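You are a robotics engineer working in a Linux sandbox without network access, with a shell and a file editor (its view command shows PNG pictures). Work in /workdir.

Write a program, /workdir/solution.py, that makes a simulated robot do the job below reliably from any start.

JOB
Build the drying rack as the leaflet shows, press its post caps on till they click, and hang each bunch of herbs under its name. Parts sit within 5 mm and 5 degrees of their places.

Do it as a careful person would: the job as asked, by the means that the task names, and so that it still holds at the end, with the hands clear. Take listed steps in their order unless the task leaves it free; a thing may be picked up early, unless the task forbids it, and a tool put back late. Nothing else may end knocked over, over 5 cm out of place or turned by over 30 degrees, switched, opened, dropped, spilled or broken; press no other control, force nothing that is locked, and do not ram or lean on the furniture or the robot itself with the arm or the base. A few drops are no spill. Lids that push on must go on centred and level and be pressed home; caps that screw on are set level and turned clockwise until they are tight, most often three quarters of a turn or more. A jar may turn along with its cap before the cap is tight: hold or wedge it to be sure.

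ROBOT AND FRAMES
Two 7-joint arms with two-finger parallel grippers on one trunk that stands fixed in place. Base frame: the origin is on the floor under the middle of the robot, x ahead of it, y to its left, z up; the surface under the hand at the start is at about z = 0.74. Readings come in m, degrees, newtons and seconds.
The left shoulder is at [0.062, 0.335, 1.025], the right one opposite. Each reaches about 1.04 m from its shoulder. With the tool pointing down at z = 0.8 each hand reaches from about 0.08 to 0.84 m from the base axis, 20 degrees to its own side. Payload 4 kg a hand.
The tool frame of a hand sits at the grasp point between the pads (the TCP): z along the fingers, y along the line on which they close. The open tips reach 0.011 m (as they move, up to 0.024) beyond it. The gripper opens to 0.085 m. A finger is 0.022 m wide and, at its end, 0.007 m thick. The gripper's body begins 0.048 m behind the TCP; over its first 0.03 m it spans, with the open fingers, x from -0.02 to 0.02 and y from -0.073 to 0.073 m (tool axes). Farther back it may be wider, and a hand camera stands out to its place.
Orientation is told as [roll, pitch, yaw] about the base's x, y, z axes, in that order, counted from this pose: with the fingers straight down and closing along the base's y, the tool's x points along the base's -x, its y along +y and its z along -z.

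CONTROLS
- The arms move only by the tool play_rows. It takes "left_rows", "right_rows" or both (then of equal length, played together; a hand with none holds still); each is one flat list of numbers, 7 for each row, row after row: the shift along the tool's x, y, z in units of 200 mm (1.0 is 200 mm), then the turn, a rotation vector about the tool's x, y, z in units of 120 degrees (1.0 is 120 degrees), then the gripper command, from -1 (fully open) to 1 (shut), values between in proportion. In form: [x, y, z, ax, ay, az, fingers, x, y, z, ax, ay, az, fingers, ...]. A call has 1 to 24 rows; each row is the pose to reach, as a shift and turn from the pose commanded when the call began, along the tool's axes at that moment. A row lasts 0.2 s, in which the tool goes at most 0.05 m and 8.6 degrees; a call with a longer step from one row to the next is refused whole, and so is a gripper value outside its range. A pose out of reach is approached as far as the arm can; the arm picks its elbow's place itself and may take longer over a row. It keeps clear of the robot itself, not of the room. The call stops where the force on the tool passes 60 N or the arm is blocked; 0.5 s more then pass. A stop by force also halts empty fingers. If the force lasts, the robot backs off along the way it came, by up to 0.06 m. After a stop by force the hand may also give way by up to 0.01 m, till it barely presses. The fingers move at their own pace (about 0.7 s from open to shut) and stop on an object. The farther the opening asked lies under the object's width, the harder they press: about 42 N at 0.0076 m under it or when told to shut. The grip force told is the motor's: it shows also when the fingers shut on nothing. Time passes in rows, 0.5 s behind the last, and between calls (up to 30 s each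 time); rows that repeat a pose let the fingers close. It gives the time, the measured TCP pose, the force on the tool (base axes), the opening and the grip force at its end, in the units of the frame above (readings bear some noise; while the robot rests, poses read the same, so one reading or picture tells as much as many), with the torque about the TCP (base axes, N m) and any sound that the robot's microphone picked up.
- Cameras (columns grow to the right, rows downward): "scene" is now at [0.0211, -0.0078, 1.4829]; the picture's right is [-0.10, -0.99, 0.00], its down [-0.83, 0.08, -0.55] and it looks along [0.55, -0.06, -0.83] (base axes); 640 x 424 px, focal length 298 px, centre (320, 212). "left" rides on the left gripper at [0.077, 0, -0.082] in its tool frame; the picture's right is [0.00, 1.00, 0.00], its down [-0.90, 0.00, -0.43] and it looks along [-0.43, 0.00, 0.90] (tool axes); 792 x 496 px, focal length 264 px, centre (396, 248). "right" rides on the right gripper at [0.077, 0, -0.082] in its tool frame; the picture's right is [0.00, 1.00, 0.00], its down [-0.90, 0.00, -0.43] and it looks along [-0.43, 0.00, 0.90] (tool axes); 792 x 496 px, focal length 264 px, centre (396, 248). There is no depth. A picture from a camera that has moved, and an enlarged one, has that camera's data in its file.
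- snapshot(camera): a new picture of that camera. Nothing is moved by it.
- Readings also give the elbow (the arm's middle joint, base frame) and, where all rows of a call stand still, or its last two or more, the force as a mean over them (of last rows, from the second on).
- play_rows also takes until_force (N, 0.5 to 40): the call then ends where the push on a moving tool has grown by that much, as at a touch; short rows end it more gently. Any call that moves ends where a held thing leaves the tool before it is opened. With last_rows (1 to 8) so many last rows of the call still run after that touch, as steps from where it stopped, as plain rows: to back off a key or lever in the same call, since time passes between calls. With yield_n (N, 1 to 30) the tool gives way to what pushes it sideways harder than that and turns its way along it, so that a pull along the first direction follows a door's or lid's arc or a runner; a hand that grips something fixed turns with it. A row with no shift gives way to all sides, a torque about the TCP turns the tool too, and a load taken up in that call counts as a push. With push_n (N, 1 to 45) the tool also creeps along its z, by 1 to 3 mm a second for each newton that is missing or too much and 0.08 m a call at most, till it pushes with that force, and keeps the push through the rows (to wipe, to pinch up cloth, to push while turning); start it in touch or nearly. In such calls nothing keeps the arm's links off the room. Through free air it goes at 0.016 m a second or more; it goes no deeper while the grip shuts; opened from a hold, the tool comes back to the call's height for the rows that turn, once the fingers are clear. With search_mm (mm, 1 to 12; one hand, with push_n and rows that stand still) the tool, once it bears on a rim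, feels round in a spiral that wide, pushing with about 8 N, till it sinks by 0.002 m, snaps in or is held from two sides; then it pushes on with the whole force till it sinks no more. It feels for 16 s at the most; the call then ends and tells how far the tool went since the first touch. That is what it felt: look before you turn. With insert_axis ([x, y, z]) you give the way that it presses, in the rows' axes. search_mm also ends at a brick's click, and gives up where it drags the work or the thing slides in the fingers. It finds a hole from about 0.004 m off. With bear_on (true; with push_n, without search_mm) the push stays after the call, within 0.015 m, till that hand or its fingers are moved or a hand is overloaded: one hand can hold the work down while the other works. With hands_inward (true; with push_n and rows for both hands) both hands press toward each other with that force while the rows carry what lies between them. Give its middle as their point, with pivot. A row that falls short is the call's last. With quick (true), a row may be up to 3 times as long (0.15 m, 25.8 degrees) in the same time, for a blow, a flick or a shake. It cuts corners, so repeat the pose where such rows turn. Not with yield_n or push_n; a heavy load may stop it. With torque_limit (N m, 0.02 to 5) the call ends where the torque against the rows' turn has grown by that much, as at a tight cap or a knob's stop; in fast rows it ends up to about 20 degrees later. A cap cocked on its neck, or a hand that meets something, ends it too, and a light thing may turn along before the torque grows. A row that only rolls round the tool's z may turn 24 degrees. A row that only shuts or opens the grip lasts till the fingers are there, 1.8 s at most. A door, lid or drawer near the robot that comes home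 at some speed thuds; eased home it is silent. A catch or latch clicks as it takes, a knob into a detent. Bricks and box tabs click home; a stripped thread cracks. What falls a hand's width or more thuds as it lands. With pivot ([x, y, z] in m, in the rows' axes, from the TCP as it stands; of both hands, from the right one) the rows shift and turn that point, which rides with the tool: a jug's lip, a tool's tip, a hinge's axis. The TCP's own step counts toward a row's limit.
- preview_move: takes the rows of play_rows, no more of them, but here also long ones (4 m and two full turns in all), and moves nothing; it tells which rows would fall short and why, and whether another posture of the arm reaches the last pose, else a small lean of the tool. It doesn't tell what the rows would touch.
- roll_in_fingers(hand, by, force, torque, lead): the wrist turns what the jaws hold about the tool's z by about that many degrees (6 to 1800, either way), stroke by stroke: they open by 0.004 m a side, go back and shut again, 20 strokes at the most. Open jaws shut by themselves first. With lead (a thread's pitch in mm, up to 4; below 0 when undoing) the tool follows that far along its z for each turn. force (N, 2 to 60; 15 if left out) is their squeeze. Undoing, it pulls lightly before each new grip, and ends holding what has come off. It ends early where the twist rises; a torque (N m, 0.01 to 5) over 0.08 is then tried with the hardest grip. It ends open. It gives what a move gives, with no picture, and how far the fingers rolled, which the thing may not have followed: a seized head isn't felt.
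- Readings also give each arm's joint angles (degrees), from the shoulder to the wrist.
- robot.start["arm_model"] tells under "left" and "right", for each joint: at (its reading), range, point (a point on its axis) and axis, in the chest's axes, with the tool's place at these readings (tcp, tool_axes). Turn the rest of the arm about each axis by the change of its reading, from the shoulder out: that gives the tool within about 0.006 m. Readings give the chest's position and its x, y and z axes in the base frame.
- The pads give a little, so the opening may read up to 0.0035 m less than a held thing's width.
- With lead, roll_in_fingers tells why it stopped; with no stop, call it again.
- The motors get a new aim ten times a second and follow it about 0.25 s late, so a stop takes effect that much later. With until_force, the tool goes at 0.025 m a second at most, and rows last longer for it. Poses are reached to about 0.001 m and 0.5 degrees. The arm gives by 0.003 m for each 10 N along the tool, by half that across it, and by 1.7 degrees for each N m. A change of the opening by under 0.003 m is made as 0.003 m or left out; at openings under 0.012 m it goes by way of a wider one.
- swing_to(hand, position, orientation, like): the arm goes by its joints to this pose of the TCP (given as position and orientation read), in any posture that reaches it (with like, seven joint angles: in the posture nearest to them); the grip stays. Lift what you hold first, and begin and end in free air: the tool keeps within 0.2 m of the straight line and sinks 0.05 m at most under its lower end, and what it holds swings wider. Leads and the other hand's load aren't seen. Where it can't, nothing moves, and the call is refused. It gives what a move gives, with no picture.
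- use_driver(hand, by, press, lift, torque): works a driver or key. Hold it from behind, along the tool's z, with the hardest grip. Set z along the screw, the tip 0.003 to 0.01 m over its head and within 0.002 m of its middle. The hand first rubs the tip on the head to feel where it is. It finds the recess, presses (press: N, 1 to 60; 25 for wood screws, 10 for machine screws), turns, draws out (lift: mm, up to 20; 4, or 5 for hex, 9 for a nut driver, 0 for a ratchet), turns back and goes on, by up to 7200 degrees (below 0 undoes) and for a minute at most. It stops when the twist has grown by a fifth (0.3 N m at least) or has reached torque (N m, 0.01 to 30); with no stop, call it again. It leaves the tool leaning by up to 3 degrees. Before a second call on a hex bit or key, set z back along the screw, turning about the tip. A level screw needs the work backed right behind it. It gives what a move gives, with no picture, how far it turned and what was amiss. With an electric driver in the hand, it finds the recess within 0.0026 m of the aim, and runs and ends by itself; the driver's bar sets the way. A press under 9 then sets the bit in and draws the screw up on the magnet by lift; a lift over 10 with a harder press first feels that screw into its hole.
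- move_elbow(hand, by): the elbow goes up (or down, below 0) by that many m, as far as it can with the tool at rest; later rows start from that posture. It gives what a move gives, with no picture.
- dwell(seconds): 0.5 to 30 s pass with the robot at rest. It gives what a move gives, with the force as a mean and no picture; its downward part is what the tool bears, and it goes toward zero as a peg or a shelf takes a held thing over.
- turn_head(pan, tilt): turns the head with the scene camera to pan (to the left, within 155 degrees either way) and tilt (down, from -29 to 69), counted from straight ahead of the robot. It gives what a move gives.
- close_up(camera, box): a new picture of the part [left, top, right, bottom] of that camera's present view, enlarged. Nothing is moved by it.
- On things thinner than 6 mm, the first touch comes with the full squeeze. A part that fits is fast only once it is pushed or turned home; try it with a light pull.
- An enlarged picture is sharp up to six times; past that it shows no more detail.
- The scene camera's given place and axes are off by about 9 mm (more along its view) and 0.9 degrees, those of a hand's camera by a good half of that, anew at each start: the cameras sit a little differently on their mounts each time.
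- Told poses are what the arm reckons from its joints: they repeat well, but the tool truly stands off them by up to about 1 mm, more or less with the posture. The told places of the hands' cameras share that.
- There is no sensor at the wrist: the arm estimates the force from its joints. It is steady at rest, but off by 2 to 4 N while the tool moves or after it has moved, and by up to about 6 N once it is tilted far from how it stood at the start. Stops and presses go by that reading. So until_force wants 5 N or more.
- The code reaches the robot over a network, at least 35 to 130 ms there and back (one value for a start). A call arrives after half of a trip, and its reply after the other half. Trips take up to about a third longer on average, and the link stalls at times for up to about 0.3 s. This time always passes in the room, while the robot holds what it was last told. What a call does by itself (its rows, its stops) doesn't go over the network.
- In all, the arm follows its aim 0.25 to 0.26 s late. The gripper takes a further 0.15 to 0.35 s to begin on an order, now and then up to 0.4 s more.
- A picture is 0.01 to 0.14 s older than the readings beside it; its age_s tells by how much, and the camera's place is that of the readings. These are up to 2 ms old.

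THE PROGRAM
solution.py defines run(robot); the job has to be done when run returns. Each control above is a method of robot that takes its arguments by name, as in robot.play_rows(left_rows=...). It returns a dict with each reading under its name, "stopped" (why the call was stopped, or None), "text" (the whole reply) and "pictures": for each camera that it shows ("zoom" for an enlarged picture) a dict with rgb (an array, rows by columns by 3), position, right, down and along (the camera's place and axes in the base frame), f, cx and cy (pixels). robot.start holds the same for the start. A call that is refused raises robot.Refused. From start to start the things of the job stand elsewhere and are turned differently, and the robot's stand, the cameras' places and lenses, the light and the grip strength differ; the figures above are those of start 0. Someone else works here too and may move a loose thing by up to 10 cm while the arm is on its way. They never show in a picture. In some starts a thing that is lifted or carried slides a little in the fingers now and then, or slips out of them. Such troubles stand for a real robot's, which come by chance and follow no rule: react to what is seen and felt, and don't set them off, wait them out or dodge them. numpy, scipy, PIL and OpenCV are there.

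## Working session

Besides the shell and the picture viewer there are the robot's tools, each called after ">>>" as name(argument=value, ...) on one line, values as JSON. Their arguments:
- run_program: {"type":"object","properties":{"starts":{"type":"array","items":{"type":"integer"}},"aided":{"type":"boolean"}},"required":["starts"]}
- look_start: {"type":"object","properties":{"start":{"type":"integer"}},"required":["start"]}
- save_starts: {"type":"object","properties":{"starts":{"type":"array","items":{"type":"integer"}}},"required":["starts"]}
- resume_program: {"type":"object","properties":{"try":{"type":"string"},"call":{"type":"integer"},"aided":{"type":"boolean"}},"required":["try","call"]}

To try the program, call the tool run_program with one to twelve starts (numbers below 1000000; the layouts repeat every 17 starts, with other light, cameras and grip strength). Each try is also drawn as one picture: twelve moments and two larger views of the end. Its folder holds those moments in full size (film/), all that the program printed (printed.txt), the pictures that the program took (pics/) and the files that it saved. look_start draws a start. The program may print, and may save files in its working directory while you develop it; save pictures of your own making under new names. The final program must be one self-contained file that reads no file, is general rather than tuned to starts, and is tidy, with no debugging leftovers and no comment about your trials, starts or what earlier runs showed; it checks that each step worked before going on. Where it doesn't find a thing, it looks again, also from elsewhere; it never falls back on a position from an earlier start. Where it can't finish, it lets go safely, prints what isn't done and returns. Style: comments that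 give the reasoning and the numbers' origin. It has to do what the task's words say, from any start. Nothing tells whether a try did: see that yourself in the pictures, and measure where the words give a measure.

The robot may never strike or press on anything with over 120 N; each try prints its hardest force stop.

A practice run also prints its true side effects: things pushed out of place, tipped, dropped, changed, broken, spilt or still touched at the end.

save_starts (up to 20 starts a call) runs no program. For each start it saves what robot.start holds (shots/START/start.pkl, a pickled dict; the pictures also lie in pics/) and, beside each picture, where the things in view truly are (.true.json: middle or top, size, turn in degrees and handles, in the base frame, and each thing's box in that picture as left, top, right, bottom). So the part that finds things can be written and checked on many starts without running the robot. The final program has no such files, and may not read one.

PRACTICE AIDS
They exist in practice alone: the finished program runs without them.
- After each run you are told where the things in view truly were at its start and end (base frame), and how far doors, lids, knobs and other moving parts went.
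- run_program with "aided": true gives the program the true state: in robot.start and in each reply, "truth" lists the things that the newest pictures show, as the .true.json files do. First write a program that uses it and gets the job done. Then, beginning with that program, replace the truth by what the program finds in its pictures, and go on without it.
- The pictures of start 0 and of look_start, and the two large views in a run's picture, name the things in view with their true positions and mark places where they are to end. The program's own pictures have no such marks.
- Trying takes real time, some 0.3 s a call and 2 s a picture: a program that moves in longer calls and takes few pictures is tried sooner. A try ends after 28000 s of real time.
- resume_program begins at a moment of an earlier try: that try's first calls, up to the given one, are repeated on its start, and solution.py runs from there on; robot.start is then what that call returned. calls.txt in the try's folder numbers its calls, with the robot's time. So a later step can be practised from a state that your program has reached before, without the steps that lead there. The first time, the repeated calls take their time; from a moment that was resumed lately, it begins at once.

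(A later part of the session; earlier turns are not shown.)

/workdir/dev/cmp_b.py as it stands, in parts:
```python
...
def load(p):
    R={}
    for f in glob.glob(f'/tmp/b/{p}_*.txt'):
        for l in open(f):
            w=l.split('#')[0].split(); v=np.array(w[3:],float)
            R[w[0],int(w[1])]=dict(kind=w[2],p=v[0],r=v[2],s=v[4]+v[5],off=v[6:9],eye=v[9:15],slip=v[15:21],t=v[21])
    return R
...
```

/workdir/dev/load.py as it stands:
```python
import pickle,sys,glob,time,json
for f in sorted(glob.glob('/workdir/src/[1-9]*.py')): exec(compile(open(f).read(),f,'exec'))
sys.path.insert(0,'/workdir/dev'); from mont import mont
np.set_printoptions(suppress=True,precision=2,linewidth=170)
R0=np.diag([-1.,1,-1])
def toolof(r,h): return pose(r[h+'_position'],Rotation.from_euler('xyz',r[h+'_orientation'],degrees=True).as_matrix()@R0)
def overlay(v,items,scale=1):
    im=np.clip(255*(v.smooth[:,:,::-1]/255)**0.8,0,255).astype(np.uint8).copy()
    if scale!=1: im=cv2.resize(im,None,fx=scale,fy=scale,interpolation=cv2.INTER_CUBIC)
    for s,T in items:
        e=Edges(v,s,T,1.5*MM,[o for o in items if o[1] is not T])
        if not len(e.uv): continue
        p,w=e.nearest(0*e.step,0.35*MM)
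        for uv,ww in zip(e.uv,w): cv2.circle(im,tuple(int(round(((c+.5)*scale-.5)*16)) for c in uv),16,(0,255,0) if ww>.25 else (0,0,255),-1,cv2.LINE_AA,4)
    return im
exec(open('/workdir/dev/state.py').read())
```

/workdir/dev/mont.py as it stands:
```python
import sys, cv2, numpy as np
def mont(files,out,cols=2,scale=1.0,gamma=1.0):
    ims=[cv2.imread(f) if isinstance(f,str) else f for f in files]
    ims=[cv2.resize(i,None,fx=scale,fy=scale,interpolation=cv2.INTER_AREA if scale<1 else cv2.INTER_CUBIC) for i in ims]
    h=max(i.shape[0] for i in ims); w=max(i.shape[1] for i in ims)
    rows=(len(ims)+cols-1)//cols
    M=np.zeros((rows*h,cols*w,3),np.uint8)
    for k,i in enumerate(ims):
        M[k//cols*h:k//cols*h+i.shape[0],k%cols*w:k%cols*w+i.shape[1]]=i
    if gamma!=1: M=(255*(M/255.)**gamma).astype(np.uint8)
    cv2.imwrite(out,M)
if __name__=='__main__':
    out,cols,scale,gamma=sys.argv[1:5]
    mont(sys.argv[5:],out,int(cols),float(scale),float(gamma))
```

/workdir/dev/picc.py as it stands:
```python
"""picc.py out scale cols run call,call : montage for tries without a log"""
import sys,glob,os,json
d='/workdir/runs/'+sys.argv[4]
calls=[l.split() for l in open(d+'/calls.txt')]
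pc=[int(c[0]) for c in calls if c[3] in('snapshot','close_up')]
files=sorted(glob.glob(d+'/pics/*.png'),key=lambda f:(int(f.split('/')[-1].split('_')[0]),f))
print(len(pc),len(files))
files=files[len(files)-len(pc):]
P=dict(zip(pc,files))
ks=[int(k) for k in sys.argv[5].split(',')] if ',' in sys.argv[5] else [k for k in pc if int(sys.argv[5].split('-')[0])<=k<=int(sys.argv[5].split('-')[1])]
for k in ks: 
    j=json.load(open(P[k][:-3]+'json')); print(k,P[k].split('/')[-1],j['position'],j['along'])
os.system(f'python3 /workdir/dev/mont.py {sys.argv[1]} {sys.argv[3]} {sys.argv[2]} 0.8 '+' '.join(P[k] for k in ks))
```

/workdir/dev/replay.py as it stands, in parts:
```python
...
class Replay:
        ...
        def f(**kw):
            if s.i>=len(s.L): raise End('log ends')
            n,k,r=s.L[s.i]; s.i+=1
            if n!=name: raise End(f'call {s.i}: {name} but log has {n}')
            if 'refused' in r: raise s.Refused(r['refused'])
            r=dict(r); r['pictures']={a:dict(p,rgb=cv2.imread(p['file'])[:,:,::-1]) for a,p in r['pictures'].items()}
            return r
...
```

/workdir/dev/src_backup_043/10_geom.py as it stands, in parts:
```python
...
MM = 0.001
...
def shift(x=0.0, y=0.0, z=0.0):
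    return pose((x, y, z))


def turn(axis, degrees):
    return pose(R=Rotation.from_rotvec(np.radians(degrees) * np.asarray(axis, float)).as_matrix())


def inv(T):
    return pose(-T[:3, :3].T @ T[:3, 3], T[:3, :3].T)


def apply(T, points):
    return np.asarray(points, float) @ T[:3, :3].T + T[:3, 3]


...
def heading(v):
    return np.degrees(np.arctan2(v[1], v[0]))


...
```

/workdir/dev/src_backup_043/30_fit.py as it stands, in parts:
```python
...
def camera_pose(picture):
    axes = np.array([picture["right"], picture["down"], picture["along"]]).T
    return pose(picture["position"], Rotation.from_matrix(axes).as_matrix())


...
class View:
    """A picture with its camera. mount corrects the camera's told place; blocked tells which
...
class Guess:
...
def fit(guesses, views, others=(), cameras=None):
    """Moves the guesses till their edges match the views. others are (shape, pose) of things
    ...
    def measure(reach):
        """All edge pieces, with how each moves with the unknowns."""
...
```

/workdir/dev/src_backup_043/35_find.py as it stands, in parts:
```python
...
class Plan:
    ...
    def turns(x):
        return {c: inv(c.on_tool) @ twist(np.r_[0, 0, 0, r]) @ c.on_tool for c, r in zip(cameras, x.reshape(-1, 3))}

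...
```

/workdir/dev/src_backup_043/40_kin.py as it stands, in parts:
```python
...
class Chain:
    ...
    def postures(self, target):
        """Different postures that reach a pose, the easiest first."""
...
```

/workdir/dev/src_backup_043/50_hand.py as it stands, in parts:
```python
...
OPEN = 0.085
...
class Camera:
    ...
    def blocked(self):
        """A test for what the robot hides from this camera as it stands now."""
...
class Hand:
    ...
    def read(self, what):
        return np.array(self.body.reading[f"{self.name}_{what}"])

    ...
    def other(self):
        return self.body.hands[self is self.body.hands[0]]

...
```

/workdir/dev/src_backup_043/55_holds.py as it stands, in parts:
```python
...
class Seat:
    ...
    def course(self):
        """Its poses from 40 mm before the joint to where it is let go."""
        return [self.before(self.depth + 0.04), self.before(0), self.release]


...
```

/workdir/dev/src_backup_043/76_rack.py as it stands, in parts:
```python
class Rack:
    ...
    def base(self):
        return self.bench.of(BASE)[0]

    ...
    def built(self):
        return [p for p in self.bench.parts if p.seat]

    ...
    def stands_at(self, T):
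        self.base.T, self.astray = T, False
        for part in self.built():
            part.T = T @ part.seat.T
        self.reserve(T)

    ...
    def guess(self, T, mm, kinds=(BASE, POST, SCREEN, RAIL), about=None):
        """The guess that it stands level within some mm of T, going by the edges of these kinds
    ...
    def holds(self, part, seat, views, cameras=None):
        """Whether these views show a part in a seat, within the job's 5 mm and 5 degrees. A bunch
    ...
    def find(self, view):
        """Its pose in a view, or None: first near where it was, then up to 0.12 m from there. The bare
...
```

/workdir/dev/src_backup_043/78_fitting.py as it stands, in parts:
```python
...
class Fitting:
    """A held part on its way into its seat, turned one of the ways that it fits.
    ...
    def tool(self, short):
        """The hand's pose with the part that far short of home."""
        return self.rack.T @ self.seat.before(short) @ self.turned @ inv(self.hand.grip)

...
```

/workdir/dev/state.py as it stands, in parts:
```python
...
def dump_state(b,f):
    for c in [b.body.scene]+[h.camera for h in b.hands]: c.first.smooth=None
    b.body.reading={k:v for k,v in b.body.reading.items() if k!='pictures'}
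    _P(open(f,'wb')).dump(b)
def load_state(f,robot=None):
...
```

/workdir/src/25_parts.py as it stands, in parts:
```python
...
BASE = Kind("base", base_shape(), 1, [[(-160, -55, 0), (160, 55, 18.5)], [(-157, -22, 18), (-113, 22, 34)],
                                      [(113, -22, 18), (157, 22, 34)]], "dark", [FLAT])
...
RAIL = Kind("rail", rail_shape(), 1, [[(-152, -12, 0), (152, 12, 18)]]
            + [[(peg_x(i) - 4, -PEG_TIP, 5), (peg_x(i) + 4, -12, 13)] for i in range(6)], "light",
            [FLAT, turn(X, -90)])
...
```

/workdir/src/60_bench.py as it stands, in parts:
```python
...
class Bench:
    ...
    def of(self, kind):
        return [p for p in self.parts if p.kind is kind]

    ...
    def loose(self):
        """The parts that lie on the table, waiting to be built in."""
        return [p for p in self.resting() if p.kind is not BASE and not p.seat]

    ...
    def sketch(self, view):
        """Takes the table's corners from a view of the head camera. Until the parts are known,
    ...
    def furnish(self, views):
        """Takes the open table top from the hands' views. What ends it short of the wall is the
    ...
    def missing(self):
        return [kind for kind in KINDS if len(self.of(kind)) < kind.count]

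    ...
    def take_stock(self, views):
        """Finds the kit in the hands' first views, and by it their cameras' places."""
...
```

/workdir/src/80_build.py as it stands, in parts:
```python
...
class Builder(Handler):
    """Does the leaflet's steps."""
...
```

View /workdir/pics/m.png

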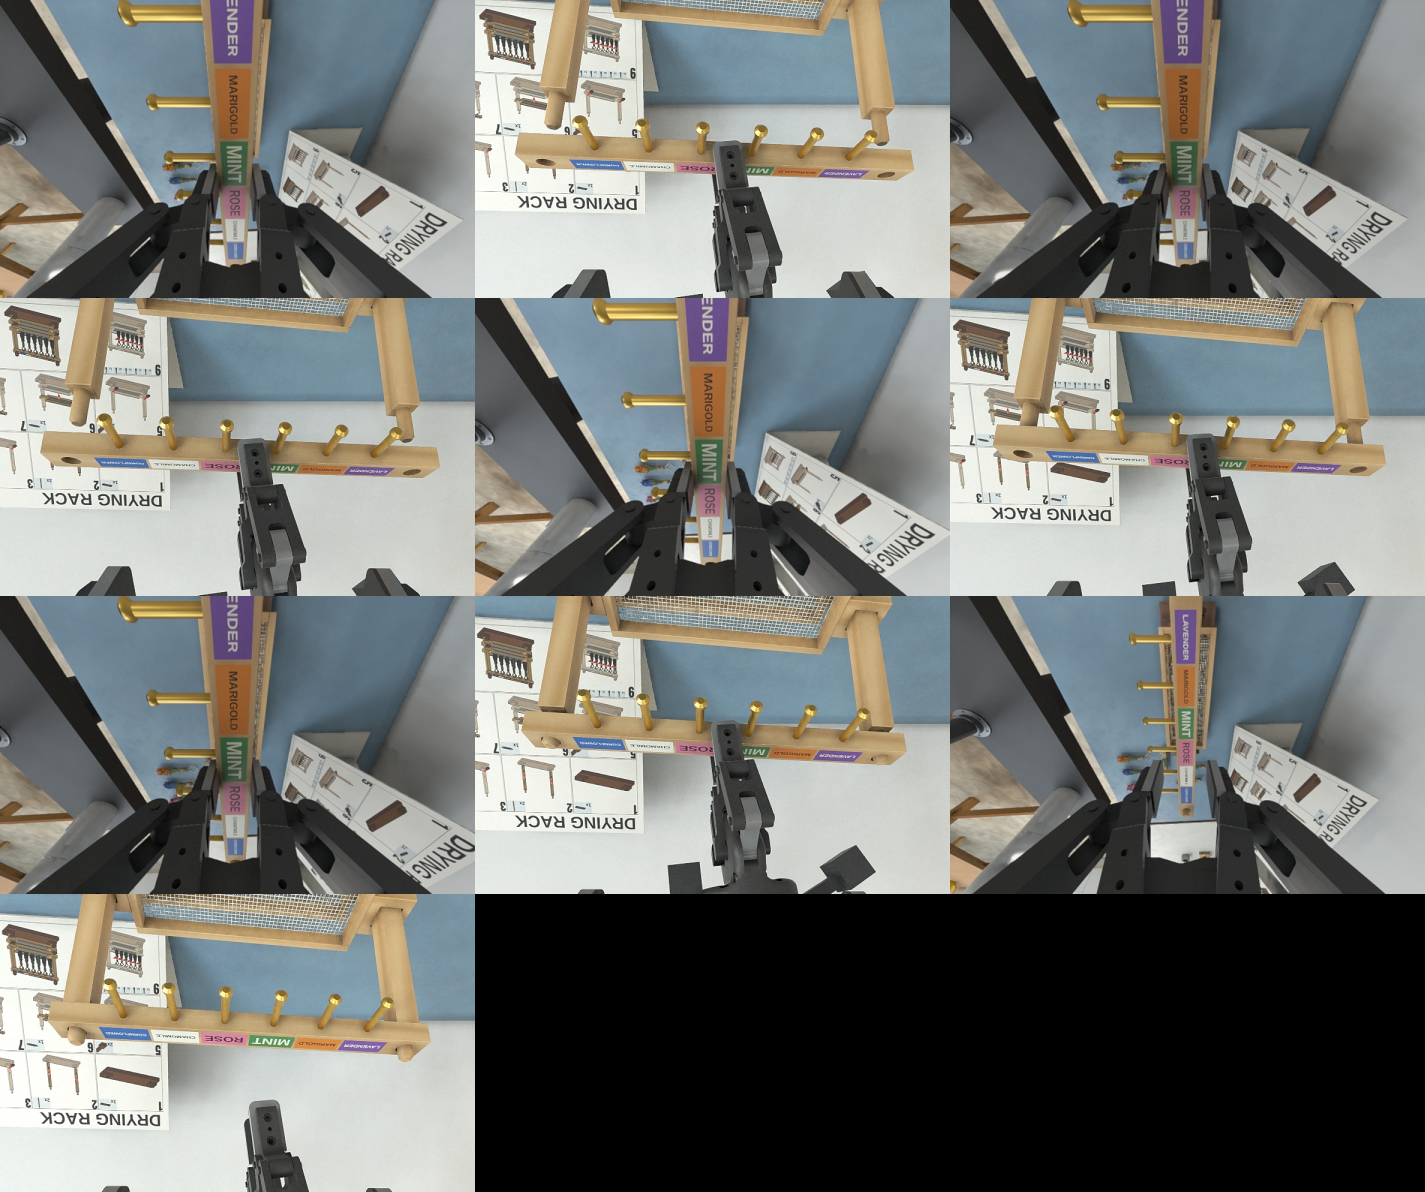

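>>> save_starts(starts=[195,200])

```text
shots/195: start.pkl, pics/000_scene.true.json, pics/000_right.true.json, pics/000_left.true.json
shots/200: start.pkl, pics/000_scene.true.json, pics/000_right.true.json, pics/000_left.true.json
```

```bash
cd /workdir && sed -n 1,45p src/50_hand.py | cut -c1-160; sed -n 121,150p src/50_hand.py; grep -n "def postures" -A22 src/40_kin.py; cat dev/state.py | cut -c1-200; python3 dev/picc.py pics/m.png 0.5 3 047_start195 1-20
```

```text
# ---------------------------------------------------------------- the robot

DOWN = turn(Y, 180)  # the tool at orientation [0, 0, 0]
OPEN = 0.085
# Where the cameras are told to ride on the tools: the mean of many readings, as one is 0.5 mm off.
RIDES = {name: shift(0.077, 0, z) @ turn(Y, -25.48) @ turn(Z, 90)
         for name, z in (("left", -0.0807), ("right", -0.0816))}


class Trouble(Exception):
    """A step did not go as planned."""


class NoWay(Trouble):
    """An arm can't get where it should."""


class Astray(Trouble):
    """The rack may no longer be where it stood."""


class Body:
    """The robot with its latest readings, and the last sound that it heard."""

    def __init__(self, robot):
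        self.robot, self.reading, self.sound = robot, robot.start, ""
        self.hands = [Hand(self, "left"), Hand(self, "right")]
        self.scene = Camera(self, "scene")

    @property
    def clicked(self):
        return "snap" in self.sound or "click" in self.sound

    def call(self, control, **arguments):
        try:
            reply = getattr(self.robot, control)(**arguments)
        except self.robot.Refused as refusal:
            raise NoWay(f"{control} was refused ({refusal})") from refusal
        if "time" in reply:  # a picture comes without readings
            self.reading, self.sound = reply, str(reply.get("heard") or self.sound)
            for hand in self.hands:
                hand.tool = hand.read_tool()
        return reply


        R = Rotation.from_euler("xyz", self.read("orientation"), degrees=True).as_matrix()
        return pose(self.read("position"), R) @ DOWN

    @property
    def q(self):
        return self.read("joint angles")

    @property
    def width(self):
        return float(self.read("width"))

    @property
    def emptied(self):
        """Whether its load has slipped out, so that the fingers have closed further."""
        return self.load is not None and self.width < self.gripped - 3.5 * MM

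    @property
    def other(self):
        return self.body.hands[self is self.body.hands[0]]

    def limbs(self, q):
        """Upper arm and forearm as balls, for each posture."""
        shoulder, elbow, wrist = self.chain.forward(q)[1][:, [1, 3, 5]].transpose(1, 0, 2)
        centres = [a + t * (b - a) for a, b, count in ((shoulder, elbow, 6), (elbow, wrist, 5))
                   for t in np.arange(1, count + 1) / count]
        return np.concatenate([np.stack(centres, axis=1), np.full((len(elbow), len(centres), 1), 0.062)], axis=2)

    def bulk(self, opening):
        """The gripper with what it holds, or else opened that far, as balls in the tool frame."""
        if not self.load:
62:    def postures(self, target):
63-        """Different postures that reach a pose, the easiest first."""
64-        limits = (-70, 10, -60, 40, -150, -100, -170), (70, 80, 60, 120, 150, 100, 170)
65-        q, arrived = self.solve(target, np.random.default_rng(0).uniform(*limits, (60, 7)), 20)
66-        q = wrap(q)
67-        cost = np.where(arrived, self.strain(q), np.inf)
68-        kept = []
69-        for i in np.argsort(cost)[:np.isfinite(cost).sum()]:
70-            if all(np.abs(q[i] - k).max() > 12 for k in kept):
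71-                kept.append(q[i])
72-        return np.array(kept).reshape(-1, 7)
73-
74-    def trace(self, q, poses):
75-        """The postures (steps, starts, 7) through which the arm follows poses from each start q,
76-        and the greatest strain on each way. The arm moves its joints as little as it can."""
77-        steps, fine = [np.atleast_2d(q)], True
78-        for T in poses:
79-            q, arrived = self.solve(T, steps[-1], 5)
80-            fine &= arrived & (np.abs(q - steps[-1]).max(1) < 25)
81-            steps.append(q)
82-        steps = np.array(steps[1:])
83-        return steps, np.where(fine, self.strain(steps.reshape(-1, 7)).reshape(len(steps), -1).max(0), np.inf)
84-
import pickle as _pk, io as _io, types as _ty, os as _os
def _get(name): return globals()[name]
def _none(): return None
class _P(_pk.Pickler):
    def persistent_id(s,o):
        if isinstance(o,Kind): return ('g',o.name.upper())
        if isinstance(o,type) and globals().get(o.__name__) is o and o.__module__==Kind.__module__: return ('g',o.__name__)
        if isinstance(o,_ty.FunctionType) and o.__module__==Kind.__module__: return ('n',)
        if type(o).__name__ in('_Proxy','Replay'): return ('r',)
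class _U(_pk.Unpickler):
    def persistent_load(s,p): return globals()[p[1]] if p[0]=='g' else s.robot if p[0]=='r' else None
def dump_state(b,f):
    for c in [b.body.scene]+[h.camera for h in b.hands]: c.first.smooth=None
    b.body.reading={k:v for k,v in b.body.reading.items() if k!='pictures'}
    _P(open(f,'wb')).dump(b)
def load_state(f,robot=None):
    u=_U(open(f,'rb')); u.robot=robot; b=u.load()
    new=leaflet()
    if not hasattr(b,'rack'): b.rack=Rack(b.bench); del b.seats
    b.body.sound=''; vars(b).setdefault('surveyed',True); vars(b).setdefault('roomy',None); vars(b).setdefault('sited',True)
    for p in b.bench.parts:
        if p.seat: p.seat=[s for s in new if s.name==p.seat.name][0]
        for k,v in vars(Part(p.kind,p.T)).items(): vars(p).setdefault(k,v)
    for o,fresh in ((b.bench,Bench(b.body)),(b.rack,Rack(b.bench))):
        for k,v in vars(fresh).items(): vars(o).setdefault(k,v)
    b.rack.seats=new
    if b.bench.labels is None and b.bench.of(RAIL): b.bench.labels=b.bench.of(RAIL)[0].colour
    for h in b.hands:
        if not hasattr(h,'parks'):
            h.parks=[shift(x,y*h.side,z)@turn(Z,180+yaw*h.side)@DOWN for x,y,z,yaw in ((0.32,0.52,1.08,45),(0.1,0.72,1.12,80))]
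            h.parked=Obstacles([],np.concatenate([h.limbs(h.chain.postures(h.parks[1])[0])],axis=1)[0])
    return b
212 215
2 002_scene.png [0.029, 0.0002, 1.4919] [0.641, 0.0013, -0.7675]
4 004_right.png [0.2636, -0.2129, 1.1514] [0.4307, 0.001, -0.9025]
8 009_left.png [0.264, 0.3473, 1.1506] [0.4346, 0.001, -0.9006]
11 013_right.png [0.4855, -0.1831, 1.1673] [-0.0045, 0.0013, -1.0]
14 017_left.png [0.4855, 0.3176, 1.1657] [-0.0067, 0.0057, -1.0]
18 023_zoom.png [0.3798, 0.061, 0.8863] [0.8162, -0.0795, -0.5723]
```

```bash
cd /workdir && cat > dev/cl.py <<'E'
"""rebuilds a clean try's survey from its pictures"""
exec(open('/workdir/dev/replay.py').read())
def show(*a): pass
def checkpoint(b): pass
def clean_pics(d):
    calls=[l.split() for l in open(d+'/calls.txt')]
    pc=[int(c[0]) for c in calls if c[3] in('snapshot','close_up')]
    files=sorted(glob.glob(d+'/pics/*.png'),key=lambda f:(int(f.split('/')[-1].split('_')[0]),f))
    return dict(zip(pc,files[len(files)-len(pc):]))
def pic(f):
    p=json.load(open(f[:-3]+'json')); p['rgb']=cv2.imread(f)[:,:,::-1]; return p
def see(B,P,n,name=None,width=OPEN):
    p=pic(P[n]); name=name or P[n].split('_')[-1][:-4]
    if name=='scene':
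        B.body.scene.told=camera_pose(p); return View(B.body.scene,p)
    h=B.hands[name=='right']; h.tool=camera_pose(p)@inv(h.camera.told)
    q=h.chain.postures(h.tool); r=B.body.reading
    r[name+'_joint angles']=list(q[0]); r[name+'_width']=width
    r[h.other.name+'_joint angles']=list(h.other.chain.postures(h.other.parks[1])[0])
    return View(h.camera,p,h.camera.mount,h.camera.blocked())
def surveyed(start,d):
    class R: pass
    R.start=pickle.load(open(f'/workdir/shots/{start}/start.pkl','rb'))
    B=Builder(R); P=clean_pics(d); ks=sorted(P); b=B.bench
    b.sketch(see(B,P,ks[0])); views=[see(B,P,k) for k in ks[1:5]]
    b.take_stock(views); b.furnish(views); B.surveyed=True
    return B,P
E
cat > /tmp/a.py <<'E'
exec(open('/workdir/dev/cl.py').read())
B,P=surveyed(195,'/workdir/runs/047_start195'); b=B.bench; print(b.level,b.missing(),B.rack.T)
B.body.robot=None
dump_state(B,'/tmp/s195.pkl')
E
time python3 /tmp/a.py
```

```text
pads 0.99 108 [ 5.05 -2.28  1.92]
pads 0.89 104 [-2.36 -0.84  3.7 ]
rough right [ 1.51 -0.23 -4.44  0.16 -0.44 -0.31]
rough left [ 2.45  5.93  0.29  0.3  -0.09 -0.01]
camera right [ 1.56 -0.54 -4.46  0.16 -0.44 -0.27] [0.77 0.87 0.76]
camera left [ 2.51  5.79  0.08  0.3  -0.13 -0.05] [0.77 0.87 0.76]
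screen [0.78 0.71 0.21 0.16]
base [0.82 0.47 0.06]
rail [0.85 0.85 0.19]
post [0.81 0.75 0.39 0.25]
bunch [0.85 0.84 0.84 0.83 0.83 0.75 0.03 0.03]
key [0.93 0.9  0.88 0.8  0.2  0.17]
cap [0.99 0.97 0.42 0.29]
camera right [ 1.49 -0.71 -4.6   0.14 -0.44 -0.29] [0.86 0.76 0.77 0.85 0.85 0.73]
camera left [ 2.31  5.38  0.18  0.25 -0.1  -0.07] [0.86 0.76 0.77 0.85 0.85 0.73]
0.7389916964619168 [] [[ 0.1  -0.99 -0.01  0.58]
 [ 0.99  0.1   0.    0.04]
 [-0.   -0.01  1.    0.74]
 [ 0.    0.    0.    1.  ]]
real	0m18.902s
user	0m32.268s
sys	0m0.144s
```

```bash
cd /workdir && cat > /tmp/b.py <<'E'
exec(open('/workdir/dev/cl.py').read())
np.set_printoptions(precision=4)
B=load_state('/tmp/s195.pkl'); b=B.bench; P=clean_pics('/workdir/runs/047_start195'); R=B.rack
for n,dist in ((383,.25),(385,.33),(387,.33),(389,.25),(391,.33),(393,.33)):
    v=see(B,P,n,'right'); print(n,'target',apply(v.T@turn(X,10),dist*Z))
np.set_printoptions(precision=2)
for s in R.seats[:8]:
    p=[p for p in b.loose() if p.kind is s.kind][0]; p.seat=s
T=R.T
if T[:3,1]@R.base.middle<0: T=T@turn(Z,180)
R.stands_at(T)
ims=[]
rail=b.of(RAIL)[0]; rail.seat=R.seats[8]; R.stands_at(T)
for n in (380,383,385,387,389,391,393):
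    v=see(B,P,n,'right'); tries=[]
    for x,y,z in itertools.product((-.01,0,.01,.02,.03),(-.01,0,.01),(0,)):
        g=R.guess(shift(x,y,z)@T,5.0); g.sigma[2]=3*MM; fit([g],[v]); tries.append(g)
    g=max(tries,key=lambda g:g.score); g=R.guess(g.T,1.5); g.sigma[3:5]=np.radians(1); fit([g],[v]); print(n,round(g.share,2),g.shown,g.T[:3,3]*1000,heading(g.T[:,0]),np.degrees(g.T[2,:2]))
    ims.append(overlay(v,[(g.shape,g.T)]))
mont(ims,'/workdir/pics/m.png',3,0.65)
E
time python3 /tmp/b.py
```

```text
383 target [0.5602 0.0465 1.0001]
385 target [0.5763 0.0444 0.8249]
387 target [0.5774 0.0431 0.8257]
389 target [0.623  0.0434 1.0011]
391 target [0.641  0.0431 0.827 ]
393 target [0.6423 0.0412 0.826 ]
380 0.65 686 [577.4   44.21 739.84] -95.36191053206471 [-0.15 -0.26]
383 0.54 842 [577.07  45.12 739.6 ] -95.68777612651417 [-0.13 -0.35]
385 0.65 812 [578.07  44.13 739.46] -95.54751427178344 [-0.11  0.08]
387 0.54 843 [577.31  43.7  739.09] -95.5273613702498 [-0.15 -0.11]
389 0.58 680 [577.71  43.92 740.24] -95.42429882116996 [-0.17  0.01]
391 0.58 932 [577.98  43.94 739.4 ] -95.5609176656088 [-0.06  0.04]
393 0.7 517 [577.95  43.27 739.1 ] -95.66398586433597 [-0.02  0.01]
real	0m6.800s
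user	0m13.143s
sys	0m0.048s
```

View /workdir/pics/m.png

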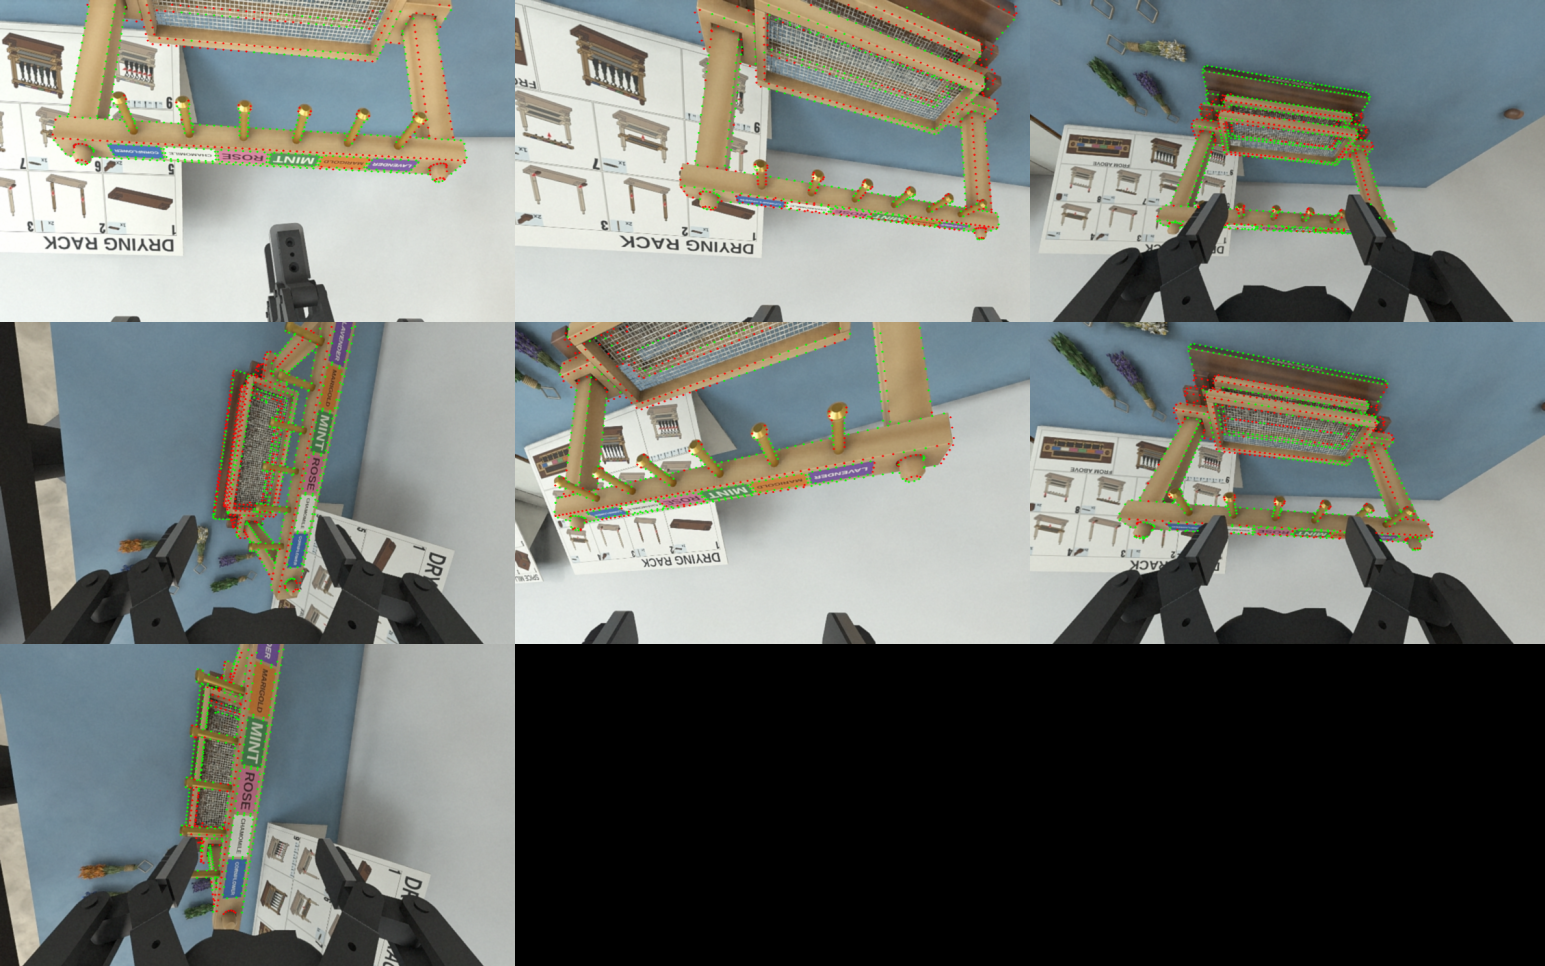

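```bash
cd /workdir && cat > /tmp/c.py <<'E'
exec(open('/workdir/dev/cl.py').read())
np.set_printoptions(precision=1,linewidth=220)
for d in sorted(glob.glob('/workdir/runs/04[124]_start*')):
    fs=sorted(glob.glob(d+'/state_*.pkl'),key=lambda f:int(f.split('_')[-1][:-4]))[1:]
    z={}
    for f in fs:
        B=load_state(f)
        if B.bench.of(BASE): z[len(B.rack.built())]=(B.rack.T[2,3]-B.bench.level)*1000
    print(d[-12:],round(B.bench.level*1000,1),np.array([z[k] for k in sorted(z)]))
E
time python3 /tmp/c.py
```

```text
041_start156 739.5 [ 0.   0.4  1.  -0.8 -1.9  1.6 -0.3 -1.2  0.4  0.2 -0.2 -0.3  0.4  0.4  0.4  0.2  0.9  0.2]
041_start157 739.9 [ 0.9  0.8  1.2 -1.1 -2.2  0.5  1.7 -3.8  0.5 -0.   0.1 -0.6 -0.3 -0.1 -0.1 -0.4 -0.7 -0.8]
041_start158 739.4 [-0.4  2.3  1.5 -0.7 -2.1 -0.3  0.7 -2.  -0.   0.4 -0.6  0.2  0.2  1.5  0.2  0.   0.6  0.3]
041_start159 739.2 [ 0.1  1.1  1.3  1.  -1.4  0.8  1.  -1.7  0.1  1.3  1.2  0.8  0.7  0.6  0.5  0.6  0.3  0.7]
041_start160 739.5 [ 0.2  1.3  1.5  1.7 -2.6  0.2  0.1 -0.4  1.   0.2 -0.   0.3 -0.1 -0.   0.2  0.   0.1  0.3]
041_start161 738.7 [ 0.4  1.5  1.6  0.  -1.2  1.9  0.7 -1.2  1.6  1.8  1.   1.3  0.8  1.1  1.1  0.9  0.9  0.7]
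041_start162 739.2 [ 0.8  2.1  2.3 -0.9 -1.   1.2  0.9  0.6  1.4  1.   0.3 -0.2  0.9  1.2  1.1  1.2  1.5  1.4]
041_start163 739.6 [-0.2  1.6  1.   0.1 -1.5 -0.4 -0.1 -1.3  0.1 -0.6  0.2 -0.6  0.4  0.5  0.8  0.2  0.3 -0. ]
041_start164 739.5 [-0.8  1.1  1.1 -0.4 -2.2 -0.4 -1.  -1.7 -1.  -0.5 -1.5 -1.5 -0.3 -0.7 -0.1  0.1  0.5  0.1]
041_start165 738.9 [ 0.9  2.   2.   0.4 -0.1  1.3  3.2 -0.1  0.8  0.7  0.6  0.7  1.9  2.   1.1  1.9  2.   2.1]
041_start166 739.8 [-0.6  1.   1.2 -0.7 -0.9  1.   0.1 -1.5  1.4  1.3  0.6 -0.   0.2  0.   0.3 -0.  -0.2 -0.1]
041_start167 739.9 [-1.2  0.2  0.2 -0.9 -3.3 -1.9 -0.  -4.3  0.3 -0.1 -0.5 -0.  -0.6 -0.9 -1.2 -0.8 -0.6 -0.7]
042_start168 739.9 [-0.3  1.3  1.7  0.9 -2.3 -0.  -1.3 -2.8  0.   0.2 -0.6 -0.6 -0.7 -0.2 -0.4 -0.3 -0.3 -0.1]
042_start169 740.4 [2.2]
042_start170 737.8 [-0.2  2.9  2.6  1.2 -0.3 -0.1  0.7 -1.7  1.1  0.5  2.2  1.8  1.4  1.8  1.3  1.2  0.7 -0.2]
042_start171 739.9 [ 0.   0.5  1.7 -0.6 -1.5 -0.1 -0.1 -2.7  1.2  0.  -0.4  0.1  0.2  0.2  0.2  0.3  0.9 -0.1]
042_start172 739.3 [-0.9  1.1  1.4 -0.9 -2.6  0.5 -0.9 -3.7 -0.   0.8 -0.1 -0.4 -0.1 -0.2 -0.1 -0.3 -0.3 -0.3]
042_start173 739.2 [ 0.6  1.6  1.8  1.  -0.5 -0.3  0.7 -1.2  0.7  0.6 -0.2 -1.9  0.8  0.8  0.6  0.4  1.   0.3]
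042_start174 740.3 [-0.2  1.7  1.6  0.9 -2.5 -0.1  1.4 -0.1 -0.1 -0.5  0.2 -1.2 -0.9 -1.  -0.7 -1.2 -1.6 -1.2]
042_start175 740.7 [-1.   0.7  0.4 -2.4 -2.8 -0.3 -1.7 -4.1 -0.4 -0.2 -0.5 -1.8 -0.7  0.4 -0.3 -1.7 -0.1 -1.1]
042_start176 739.1 [ 0.4  1.8  2.2  2.2 -0.8  1.   0.6 -0.7  0.9]
042_start177 739.7 [-0.9  1.1  1.8 -1.2 -3.7  0.8 -0.8 -2.5 -0.2 -0.1 -0.4 -0.4  1.1  1.3  0.9  0.6  0.8 -0.5]
042_start178 740.1 [ 0.1  0.8  0.8 -0.9 -2.8 -0.3 -2.1 -1.9  0.1 -0.1 -0.9 -1.  -0.8 -0.7 -0.6 -1.  -0.7 -0.7]
042_start179 739.6 [ 0.9  1.   1.3  0.7 -1.5  0.4  0.8 -1.9  0.7  0.1  0.2 -0.4  0.8  0.4  0.4  0.1 -0.3]
044_start180 739.3 [ 1.3  1.5  2.   1.2 -1.1  1.3  2.  -0.1  0.6  1.1  0.1  0.6  0.9  1.   1.1  1.3  1.3  1.4]
044_start181 740.0 [-0.3  3.   2.8 -0.7  0.8  0.4  0.6  1.1  0.3  0.2  0.3 -0.6  0.1 -0.2  0.1 -0.   0.4 -0.1]
044_start182 739.9 [ 0.8  1.9  1.1 -0.7 -1.7  0.6  2.  -2.7  1.3  1.   0.3  0.1  0.8  0.   0.3 -0.   0.3  0.2]
044_start183 739.0 [ 2.2  2.1  2.1 -0.  -0.6  1.2  2.8  0.1  2.   1.1  0.8  1.6  2.   2.   1.7  1.9  2.   2.2]
044_start184 739.0 [-0.1  1.3  1.6  0.7 -3.5  1.4 -0.4 -1.5  1.6  1.   0.2  0.3  0.3  0.5  0.5  0.2]
044_start185 740.4 [-1.9  0.8  1.2 -1.5 -2.9 -0.7 -3.  -4.7 -0.6 -0.6 -1.2 -2.6 -2.8 -2.5 -2.5 -2.  -2.3 -2.8]
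044_start186 739.8 [-0.2  0.4  0.9 -1.1 -2.6 -0.   0.7 -3.2  0.5  0.2 -0.1 -0.5  0.5  0.1  0.2 -0.  -0.  -0.1]
044_start187 739.0 [-0.1  1.6  1.8  0.7 -1.3  0.9  0.5  1.8  0.7  0.5  0.8  0.6  1.1  1.2  1.   1.1  1.3  1.1]
044_start188 737.7 [-0.2  1.5  3.1  1.   0.7  1.6  0.4 -1.1  1.9  1.8  0.6  1.   2.2  1.8  2.1  2.1  2.2  2. ]
044_start189 739.3 [ 0.3  1.5  1.4 -1.  -2.2  0.6  0.1 -2.2  1.   0.6  0.   0.4  0.6  0.5  0.9  0.7  1.   0.8]
044_start190 739.8 [ 0.2  1.3  1.6 -1.1 -2.1  0.3  0.9 -0.3  0.7  0.3  0.  -1.  -0.1 -0.2 -0.3 -0.6 -0.4 -0.6]
044_start191 739.0 [ 1.3  2.3  2.3  2.2 -0.3  1.8  2.6  0.3  2.4  1.   0.1  0.7  1.   0.8  0.8  0.6  1.2  1.4]
real	0m4.234s
user	0m2.590s
sys	0m0.139s
```

```bash
cd /workdir && cat > /tmp/b.py <<'E'
exec(open('/workdir/dev/cl.py').read())
B=load_state('/tmp/s195.pkl'); b=B.bench; P=clean_pics('/workdir/runs/047_start195'); R=B.rack
for s in R.seats[:8]:
    p=[p for p in b.loose() if p.kind is s.kind][0]; p.seat=s
rail=b.of(RAIL)[0]
for dz in eval(sys.argv[1]):
  for n in eval(sys.argv[2]):
    T=shift(.578,.044,b.level+dz*MM)@turn(Z,-95.5); R.stands_at(T); rail.T=T@R.seats[8].T
    v=see(B,P,n,'right'); t=time.time(); U=R.find(v); print('dz',dz,n,None if U is None else (U[:3,3]*1000,heading(U[:,0])),round(time.time()-t))
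E
(OMP_NUM_THREADS=1 timeout 280 python3 /tmp/b.py "(0,)" "(385,387,391,393)" > /tmp/o1 &  OMP_NUM_THREADS=1 timeout 280 python3 /tmp/b.py "(6.5,)" "(385,387)" > /tmp/o2; wait); cat /tmp/o1 /tmp/o2; grep -h " rack " runs/04[124]_start*/notes.txt | awk '{print $4, $5}' | sort | uniq -c | sort -k2,2 -k3,3n | awk '{printf "%s:%s×%s ", $2,$3,$1}'
```

```text
rack 0 0.69 599 [-0.56  0.59 -0.26  0.24  0.16 -0.16]
dz 0 385 (array([578.64,  44.5 , 738.74]), np.float64(-95.65553764476111)) 0
rack 0 0.56 540 [-0.33 -0.08 -1.21  0.12 -0.08 -0.66]
dz 0 387 (array([577.95,  44.34, 737.78]), np.float64(-96.16090516366268)) 0
rack 0 0.61 635 [-0.48  0.21 -0.06  0.15  0.11 -0.17]
dz 0 391 (array([578.25,  44.46, 738.94]), np.float64(-95.67096525666273)) 0
rack 0 0.74 234 [-3.84 -0.23 -1.03  0.07  0.02 -0.59]
dz 0 393 (array([578.13,  47.84, 737.97]), np.float64(-96.09343217848617)) 0
rack 0 0.51 595 [-0.41 -0.65 -4.87  0.03  0.08 -0.13]
dz 6.5 385 (array([577.39,  44.47, 740.62]), np.float64(-95.63082516551617)) 0
rack 0 0.47 536 [-1.71 -1.11 -3.94 -0.02 -0.02 -0.85]
dz 6.5 387 (array([577.06,  45.81, 741.55]), np.float64(-96.34563748609558)) 0
0:0.47×1 0:0.48×1 0:0.49×3 0:0.5×1 0:0.51×2 0:0.52×3 0:0.53×6 0:0.54×5 0:0.55×5 0:0.56×8 0:0.57×9 0:0.58×13 0:0.59×14 0:0.6×20 0:0.61×25 0:0.62×22 0:0.63×29 0:0.64×33 0:0.65×32 0:0.66×29 0:0.67×31 0:0.68×23 0:0.69×26 0:0.7×27 0:0.71×27 0:0.72×21 0:0.73×20 0:0.74×15 0:0.75×19 0:0.76×13 0:0.77×8 0:0.78×14 0:0.79×10 0:0.8×11 0:0.81×13 0:0.82×14 0:0.83×25 0:0.84×20 0:0.85×19 0:0.86×5 0:0.87×11 0:0.88×6 0:0.89×3 0:0.9×7 0:0.91×7 0:0.92×2 the:rack×6 
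```

```bash
cd /workdir && (OMP_NUM_THREADS=1 timeout 280 python3 /tmp/b.py "(9,)" "(385,391)" > /tmp/o1 &  OMP_NUM_THREADS=1 timeout 280 python3 /tmp/b.py "(9,)" "(387,393)" > /tmp/o2; wait); cat /tmp/o1 /tmp/o2; grep -H -E " rack 0\.(02|12) " runs/0[34]*_start*/notes.txt | cut -c6-140 | head -40
```

```text
rack 0 0.46 605 [-2.55 -4.1  -1.08  0.33  0.14 -0.11]
rack 0.02 0.46 605 [-2.55 -4.1  -1.08  0.33  0.14 -0.11]
rack 0.12 0.46 605 [-2.55 -4.1  -1.08  0.33  0.14 -0.11]
dz 9 385 None 46
rack 0 0.44 635 [-2.69 -2.64 -0.71  0.52  0.03 -0.14]
rack 0.02 0.44 635 [-2.69 -2.64 -0.71  0.52  0.03 -0.14]
rack 0.12 0.44 635 [-2.69 -2.64 -0.71  0.52  0.03 -0.14]
dz 9 391 None 42
rack 0 0.41 532 [-2.58 -1.59 -2.76 -0.1   0.02 -1.07]
rack 0.02 0.36 537 [20.3  20.14 -0.96  0.14 -0.03 -0.11]
rack 0.12 0.51 458 [-3.49 38.08 -0.56  0.32  0.04 -0.5 ]
dz 9 387 (array([616.24,  43.82, 747.44]), np.float64(-95.99906148633075)) 38
rack 0 0.68 231 [ 0.59  0.23 -0.23  0.19 -0.06 -0.3 ]
dz 9 393 (array([578.18,  43.39, 747.76]), np.float64(-95.7989023054613)) 0
033_start122/notes.txt:[140 312s] rack 0.02 0.7 379 [-0.03 -1.69 -0.61 -0.3   0.02 -0.28]
033_start126/notes.txt:[133 286s] rack 0.02 0.74 363 [-0.1  -0.12  0.03 -0.17  0.06 -0.1 ]
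037_start134/notes.txt:[569 1054s] rack 0.02 0.5 650 [21.6  -6.35 -1.12  0.06  0.12  5.09]
037_start136/notes.txt:[145 346s] rack 0.02 0.58 362 [ 0.11 -0.99  0.08 -0.07  0.05 -0.22]
038_start148/notes.txt:[1000 1882s] rack 0.02 0.44 848 [ 0.68 -0.28 -1.47 -0.08 -0.08 -0.2 ]
038_start148/notes.txt:[1000 1882s] rack 0.12 0.44 848 [ 0.68 -0.28 -1.47 -0.08 -0.08 -0.2 ]
038_start153/notes.txt:[47 128s] rack 0.02 0.84 183 [-21.87  21.1    0.92  -0.23   0.     0.05]
```

```bash
cd /workdir && rm -rf dev/src_backup_047 && cp -r src dev/src_backup_047 && cp solution.py dev/solution_047.py && python3 dev/picc.py pics/m.png 0.4 3 047_start195 345-362; awk '$1>=345 && $1<=382' runs/047_start195/calls.txt | cut -c1-120 | tr '\n' ';'
```

```text
212 215
349 393_right.png [0.3402, 0.0439, 1.1446] [0.9608, 0.0055, -0.2771]
350 394_left.png [0.5877, 0.1348, 1.1562] [-0.058, -0.5457, -0.8359]
351 395_zoom.png [0.3403, 0.0437, 1.1446] [0.9608, 0.0051, -0.2772]
354 398_left.png [0.5868, 0.135, 1.129] [-0.0537, -0.5464, -0.8358]
355 399_zoom.png [0.3403, 0.0437, 1.1446] [0.9608, 0.005, -0.2772]
361 405_left.png [0.5873, 0.1343, 1.1202] [-0.0606, -0.5492, -0.8335]
362 406_zoom.png [0.3403, 0.0437, 1.1447] [0.9608, 0.005, -0.2772]
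345 685.1 s play_rows;346 688.5 s play_rows;347 692.7 s play_rows;348 696.7 s play_rows;349 696.8 s snapshot;350 697.0 s snapshot;351 697.1 s close_up;352 702.3 s play_rows;353 703.3 s play_rows;354 703.4 s snapshot;355 703.5 s close_up;356 707.1 s play_rows;357 708.1 s play_rows;358 709.1 s play_rows;359 710.2 s play_rows;360 711.2 s play_rows;361 711.3 s snapshot;362 711.4 s close_up;363 714.8 s play_rows;364 715.8 s play_rows;365 716.8 s play_rows;366 717.8 s play_rows;367 718.8 s play_rows;368 718.9 s snapshot;369 719.0 s close_up;370 722.3 s play_rows;371 725.1 s play_rows;372 725.2 s snapshot;373 725.3 s close_up;374 729.8 s play_rows;375 730.0 s snapshot;376 730.1 s close_up;377 732.6 s play_rows;378 734.9 s play_rows;379 735.0 s snapshot;380 735.1 s close_up;381 739.1 s play_rows;382 741.0 s play_rows;
```

```bash
cd /workdir && cat > /tmp/d.py <<'E'
exec(open('/workdir/dev/cl.py').read())
for dz in eval(sys.argv[1]):
  B=load_state('/tmp/s195.pkl'); b=B.bench; P=clean_pics('/workdir/runs/047_start195'); R=B.rack
  for s in R.seats[:8]:
    p=[p for p in b.loose() if p.kind is s.kind][0]; p.seat=s
  rail=b.of(RAIL)[0]; seat=R.seats[8]; hand=B.hands[0]
  R.stands_at(shift(.578,.044,b.level+dz*MM)@turn(Z,-95.5))
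  hand.load=rail; hand.gripped=0.024
  def pair(n,width=0.024):
    v=see(B,P,n,'left',width); ql=B.body.reading['left_joint angles']; w=see(B,P,n+1,'right'); B.body.reading['left_joint angles']=ql
    w.blocked=B.hands[1].camera.blocked(); return [v,w]
  pair(350); hand.grip=inv(hand.tool)@R.T@seat.course()[0]
  F=Fitting(R,hand,seat,seat.turns[0]); F.watcher=B.hands[1].camera
  _n=note
  def note(*a): pass
  for n,mm in ((350,2.0),(354,.7),(361,.7),(368,.7),(372,.7),(375,.7)):
    vs=pair(n); F.views=lambda T:vs
    try: F.measure(mm)
    except Trouble as t: print(t)
    print(dz,n,'rack',R.T[:3,3]*1000,round(heading(R.T[:,0]),1),'rail z',round((hand.tool@hand.grip)[2,3]*1000-245,1),'short',round(F.short*1000,1),'drift',F.drift[:3,3]*1000,flush=True)
  hand.load=None; vs=pair(379,0.04); F.views=lambda T:vs; note=_n; print(F.holds())
E
(OMP_NUM_THREADS=1 timeout 280 python3 /tmp/d.py "(0,2)" > /tmp/o1 &  OMP_NUM_THREADS=1 timeout 280 python3 /tmp/d.py "(1,3)" > /tmp/o2; wait); cat /tmp/o1 /tmp/o2
```

```text
0 350 rack [577.15  44.11 738.76] -95.7 rail z 814.5 short 76.2 drift [-0.14 -1.17  0.09]
0 354 rack [577.3   44.41 738.99] -95.7 rail z 787.4 short 48.8 drift [ 0.02 -0.92  0.08]
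0 361 rack [577.33  44.04 738.95] -95.7 rail z 779.0 short 41.0 drift [-0.19 -0.99  0.15]
0 368 rack [577.55  44.26 738.83] -95.7 rail z 779.8 short 41.8 drift [-0.   -0.99  0.32]
0 372 rack [577.45  44.33 738.82] -95.8 rail z 763.3 short 24.7 drift [ 0.05 -1.04  0.22]
0 375 rack [577.57  44.31 738.65] -95.8 rail z 744.4 short 6.0 drift [ 0.16 -1.02  0.21]
holds the rail 0.79 637 0.65 [ 0.74  0.64 -0.17 -0.    0.03  0.14]
True
2 350 rack [577.12  44.02 738.77] -95.6 rail z 814.5 short 76.2 drift [-0.08 -1.17  0.07]
2 354 rack [577.28  44.33 739.  ] -95.7 rail z 787.4 short 48.8 drift [ 0.09 -0.92  0.07]
2 361 rack [577.32  43.96 738.95] -95.7 rail z 779.0 short 41.1 drift [-0.12 -1.    0.14]
2 368 rack [577.53  44.19 738.84] -95.7 rail z 779.8 short 41.8 drift [ 0.06 -1.    0.31]
2 372 rack [577.44  44.28 738.84] -95.7 rail z 763.3 short 24.6 drift [ 0.11 -1.06  0.22]
2 375 rack [577.57  44.27 738.64] -95.7 rail z 744.4 short 6.0 drift [ 0.23 -1.03  0.2 ]
holds the rail 0.79 637 0.63 [ 0.72  0.64 -0.18  0.02  0.02  0.13]
True
1 350 rack [577.25  44.03 738.79] -95.7 rail z 814.6 short 76.2 drift [-0.09 -1.09  0.19]
1 354 rack [577.28  44.36 739.  ] -95.7 rail z 787.4 short 48.8 drift [ 0.07 -0.87  0.09]
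1 361 rack [577.32  43.98 738.95] -95.7 rail z 779.0 short 41.0 drift [-0.15 -0.95  0.16]
1 368 rack [577.53  44.21 738.84] -95.7 rail z 779.8 short 41.8 drift [ 0.03 -0.94  0.33]
1 372 rack [577.44  44.25 738.88] -95.7 rail z 763.3 short 24.6 drift [ 0.08 -0.99  0.23]
1 375 rack [577.56  44.29 738.65] -95.7 rail z 744.4 short 6.0 drift [ 0.2  -0.97  0.22]
holds the rail 0.79 638 0.63 [ 0.72  0.64 -0.18  0.01  0.03  0.13]
True
3 350 rack [577.02  44.   738.79] -95.7 rail z 814.5 short 76.2 drift [ 0.02 -0.96  0.03]
3 354 rack [577.2   44.32 739.01] -95.7 rail z 787.4 short 48.8 drift [ 0.16 -0.71  0.08]
3 361 rack [577.26  43.94 738.95] -95.7 rail z 779.0 short 41.0 drift [-0.07 -0.8   0.17]
3 368 rack [577.47  44.16 738.84] -95.7 rail z 779.8 short 41.8 drift [ 0.11 -0.79  0.33]
3 372 rack [577.41  44.23 738.87] -95.7 rail z 763.2 short 24.6 drift [ 0.16 -0.86  0.26]
3 375 rack [577.53  44.26 738.65] -95.7 rail z 744.4 short 6.0 drift [ 0.27 -0.83  0.25]
holds the rail 0.8 639 0.63 [ 0.72  0.65 -0.2  -0.04  0.03  0.14]
True
```

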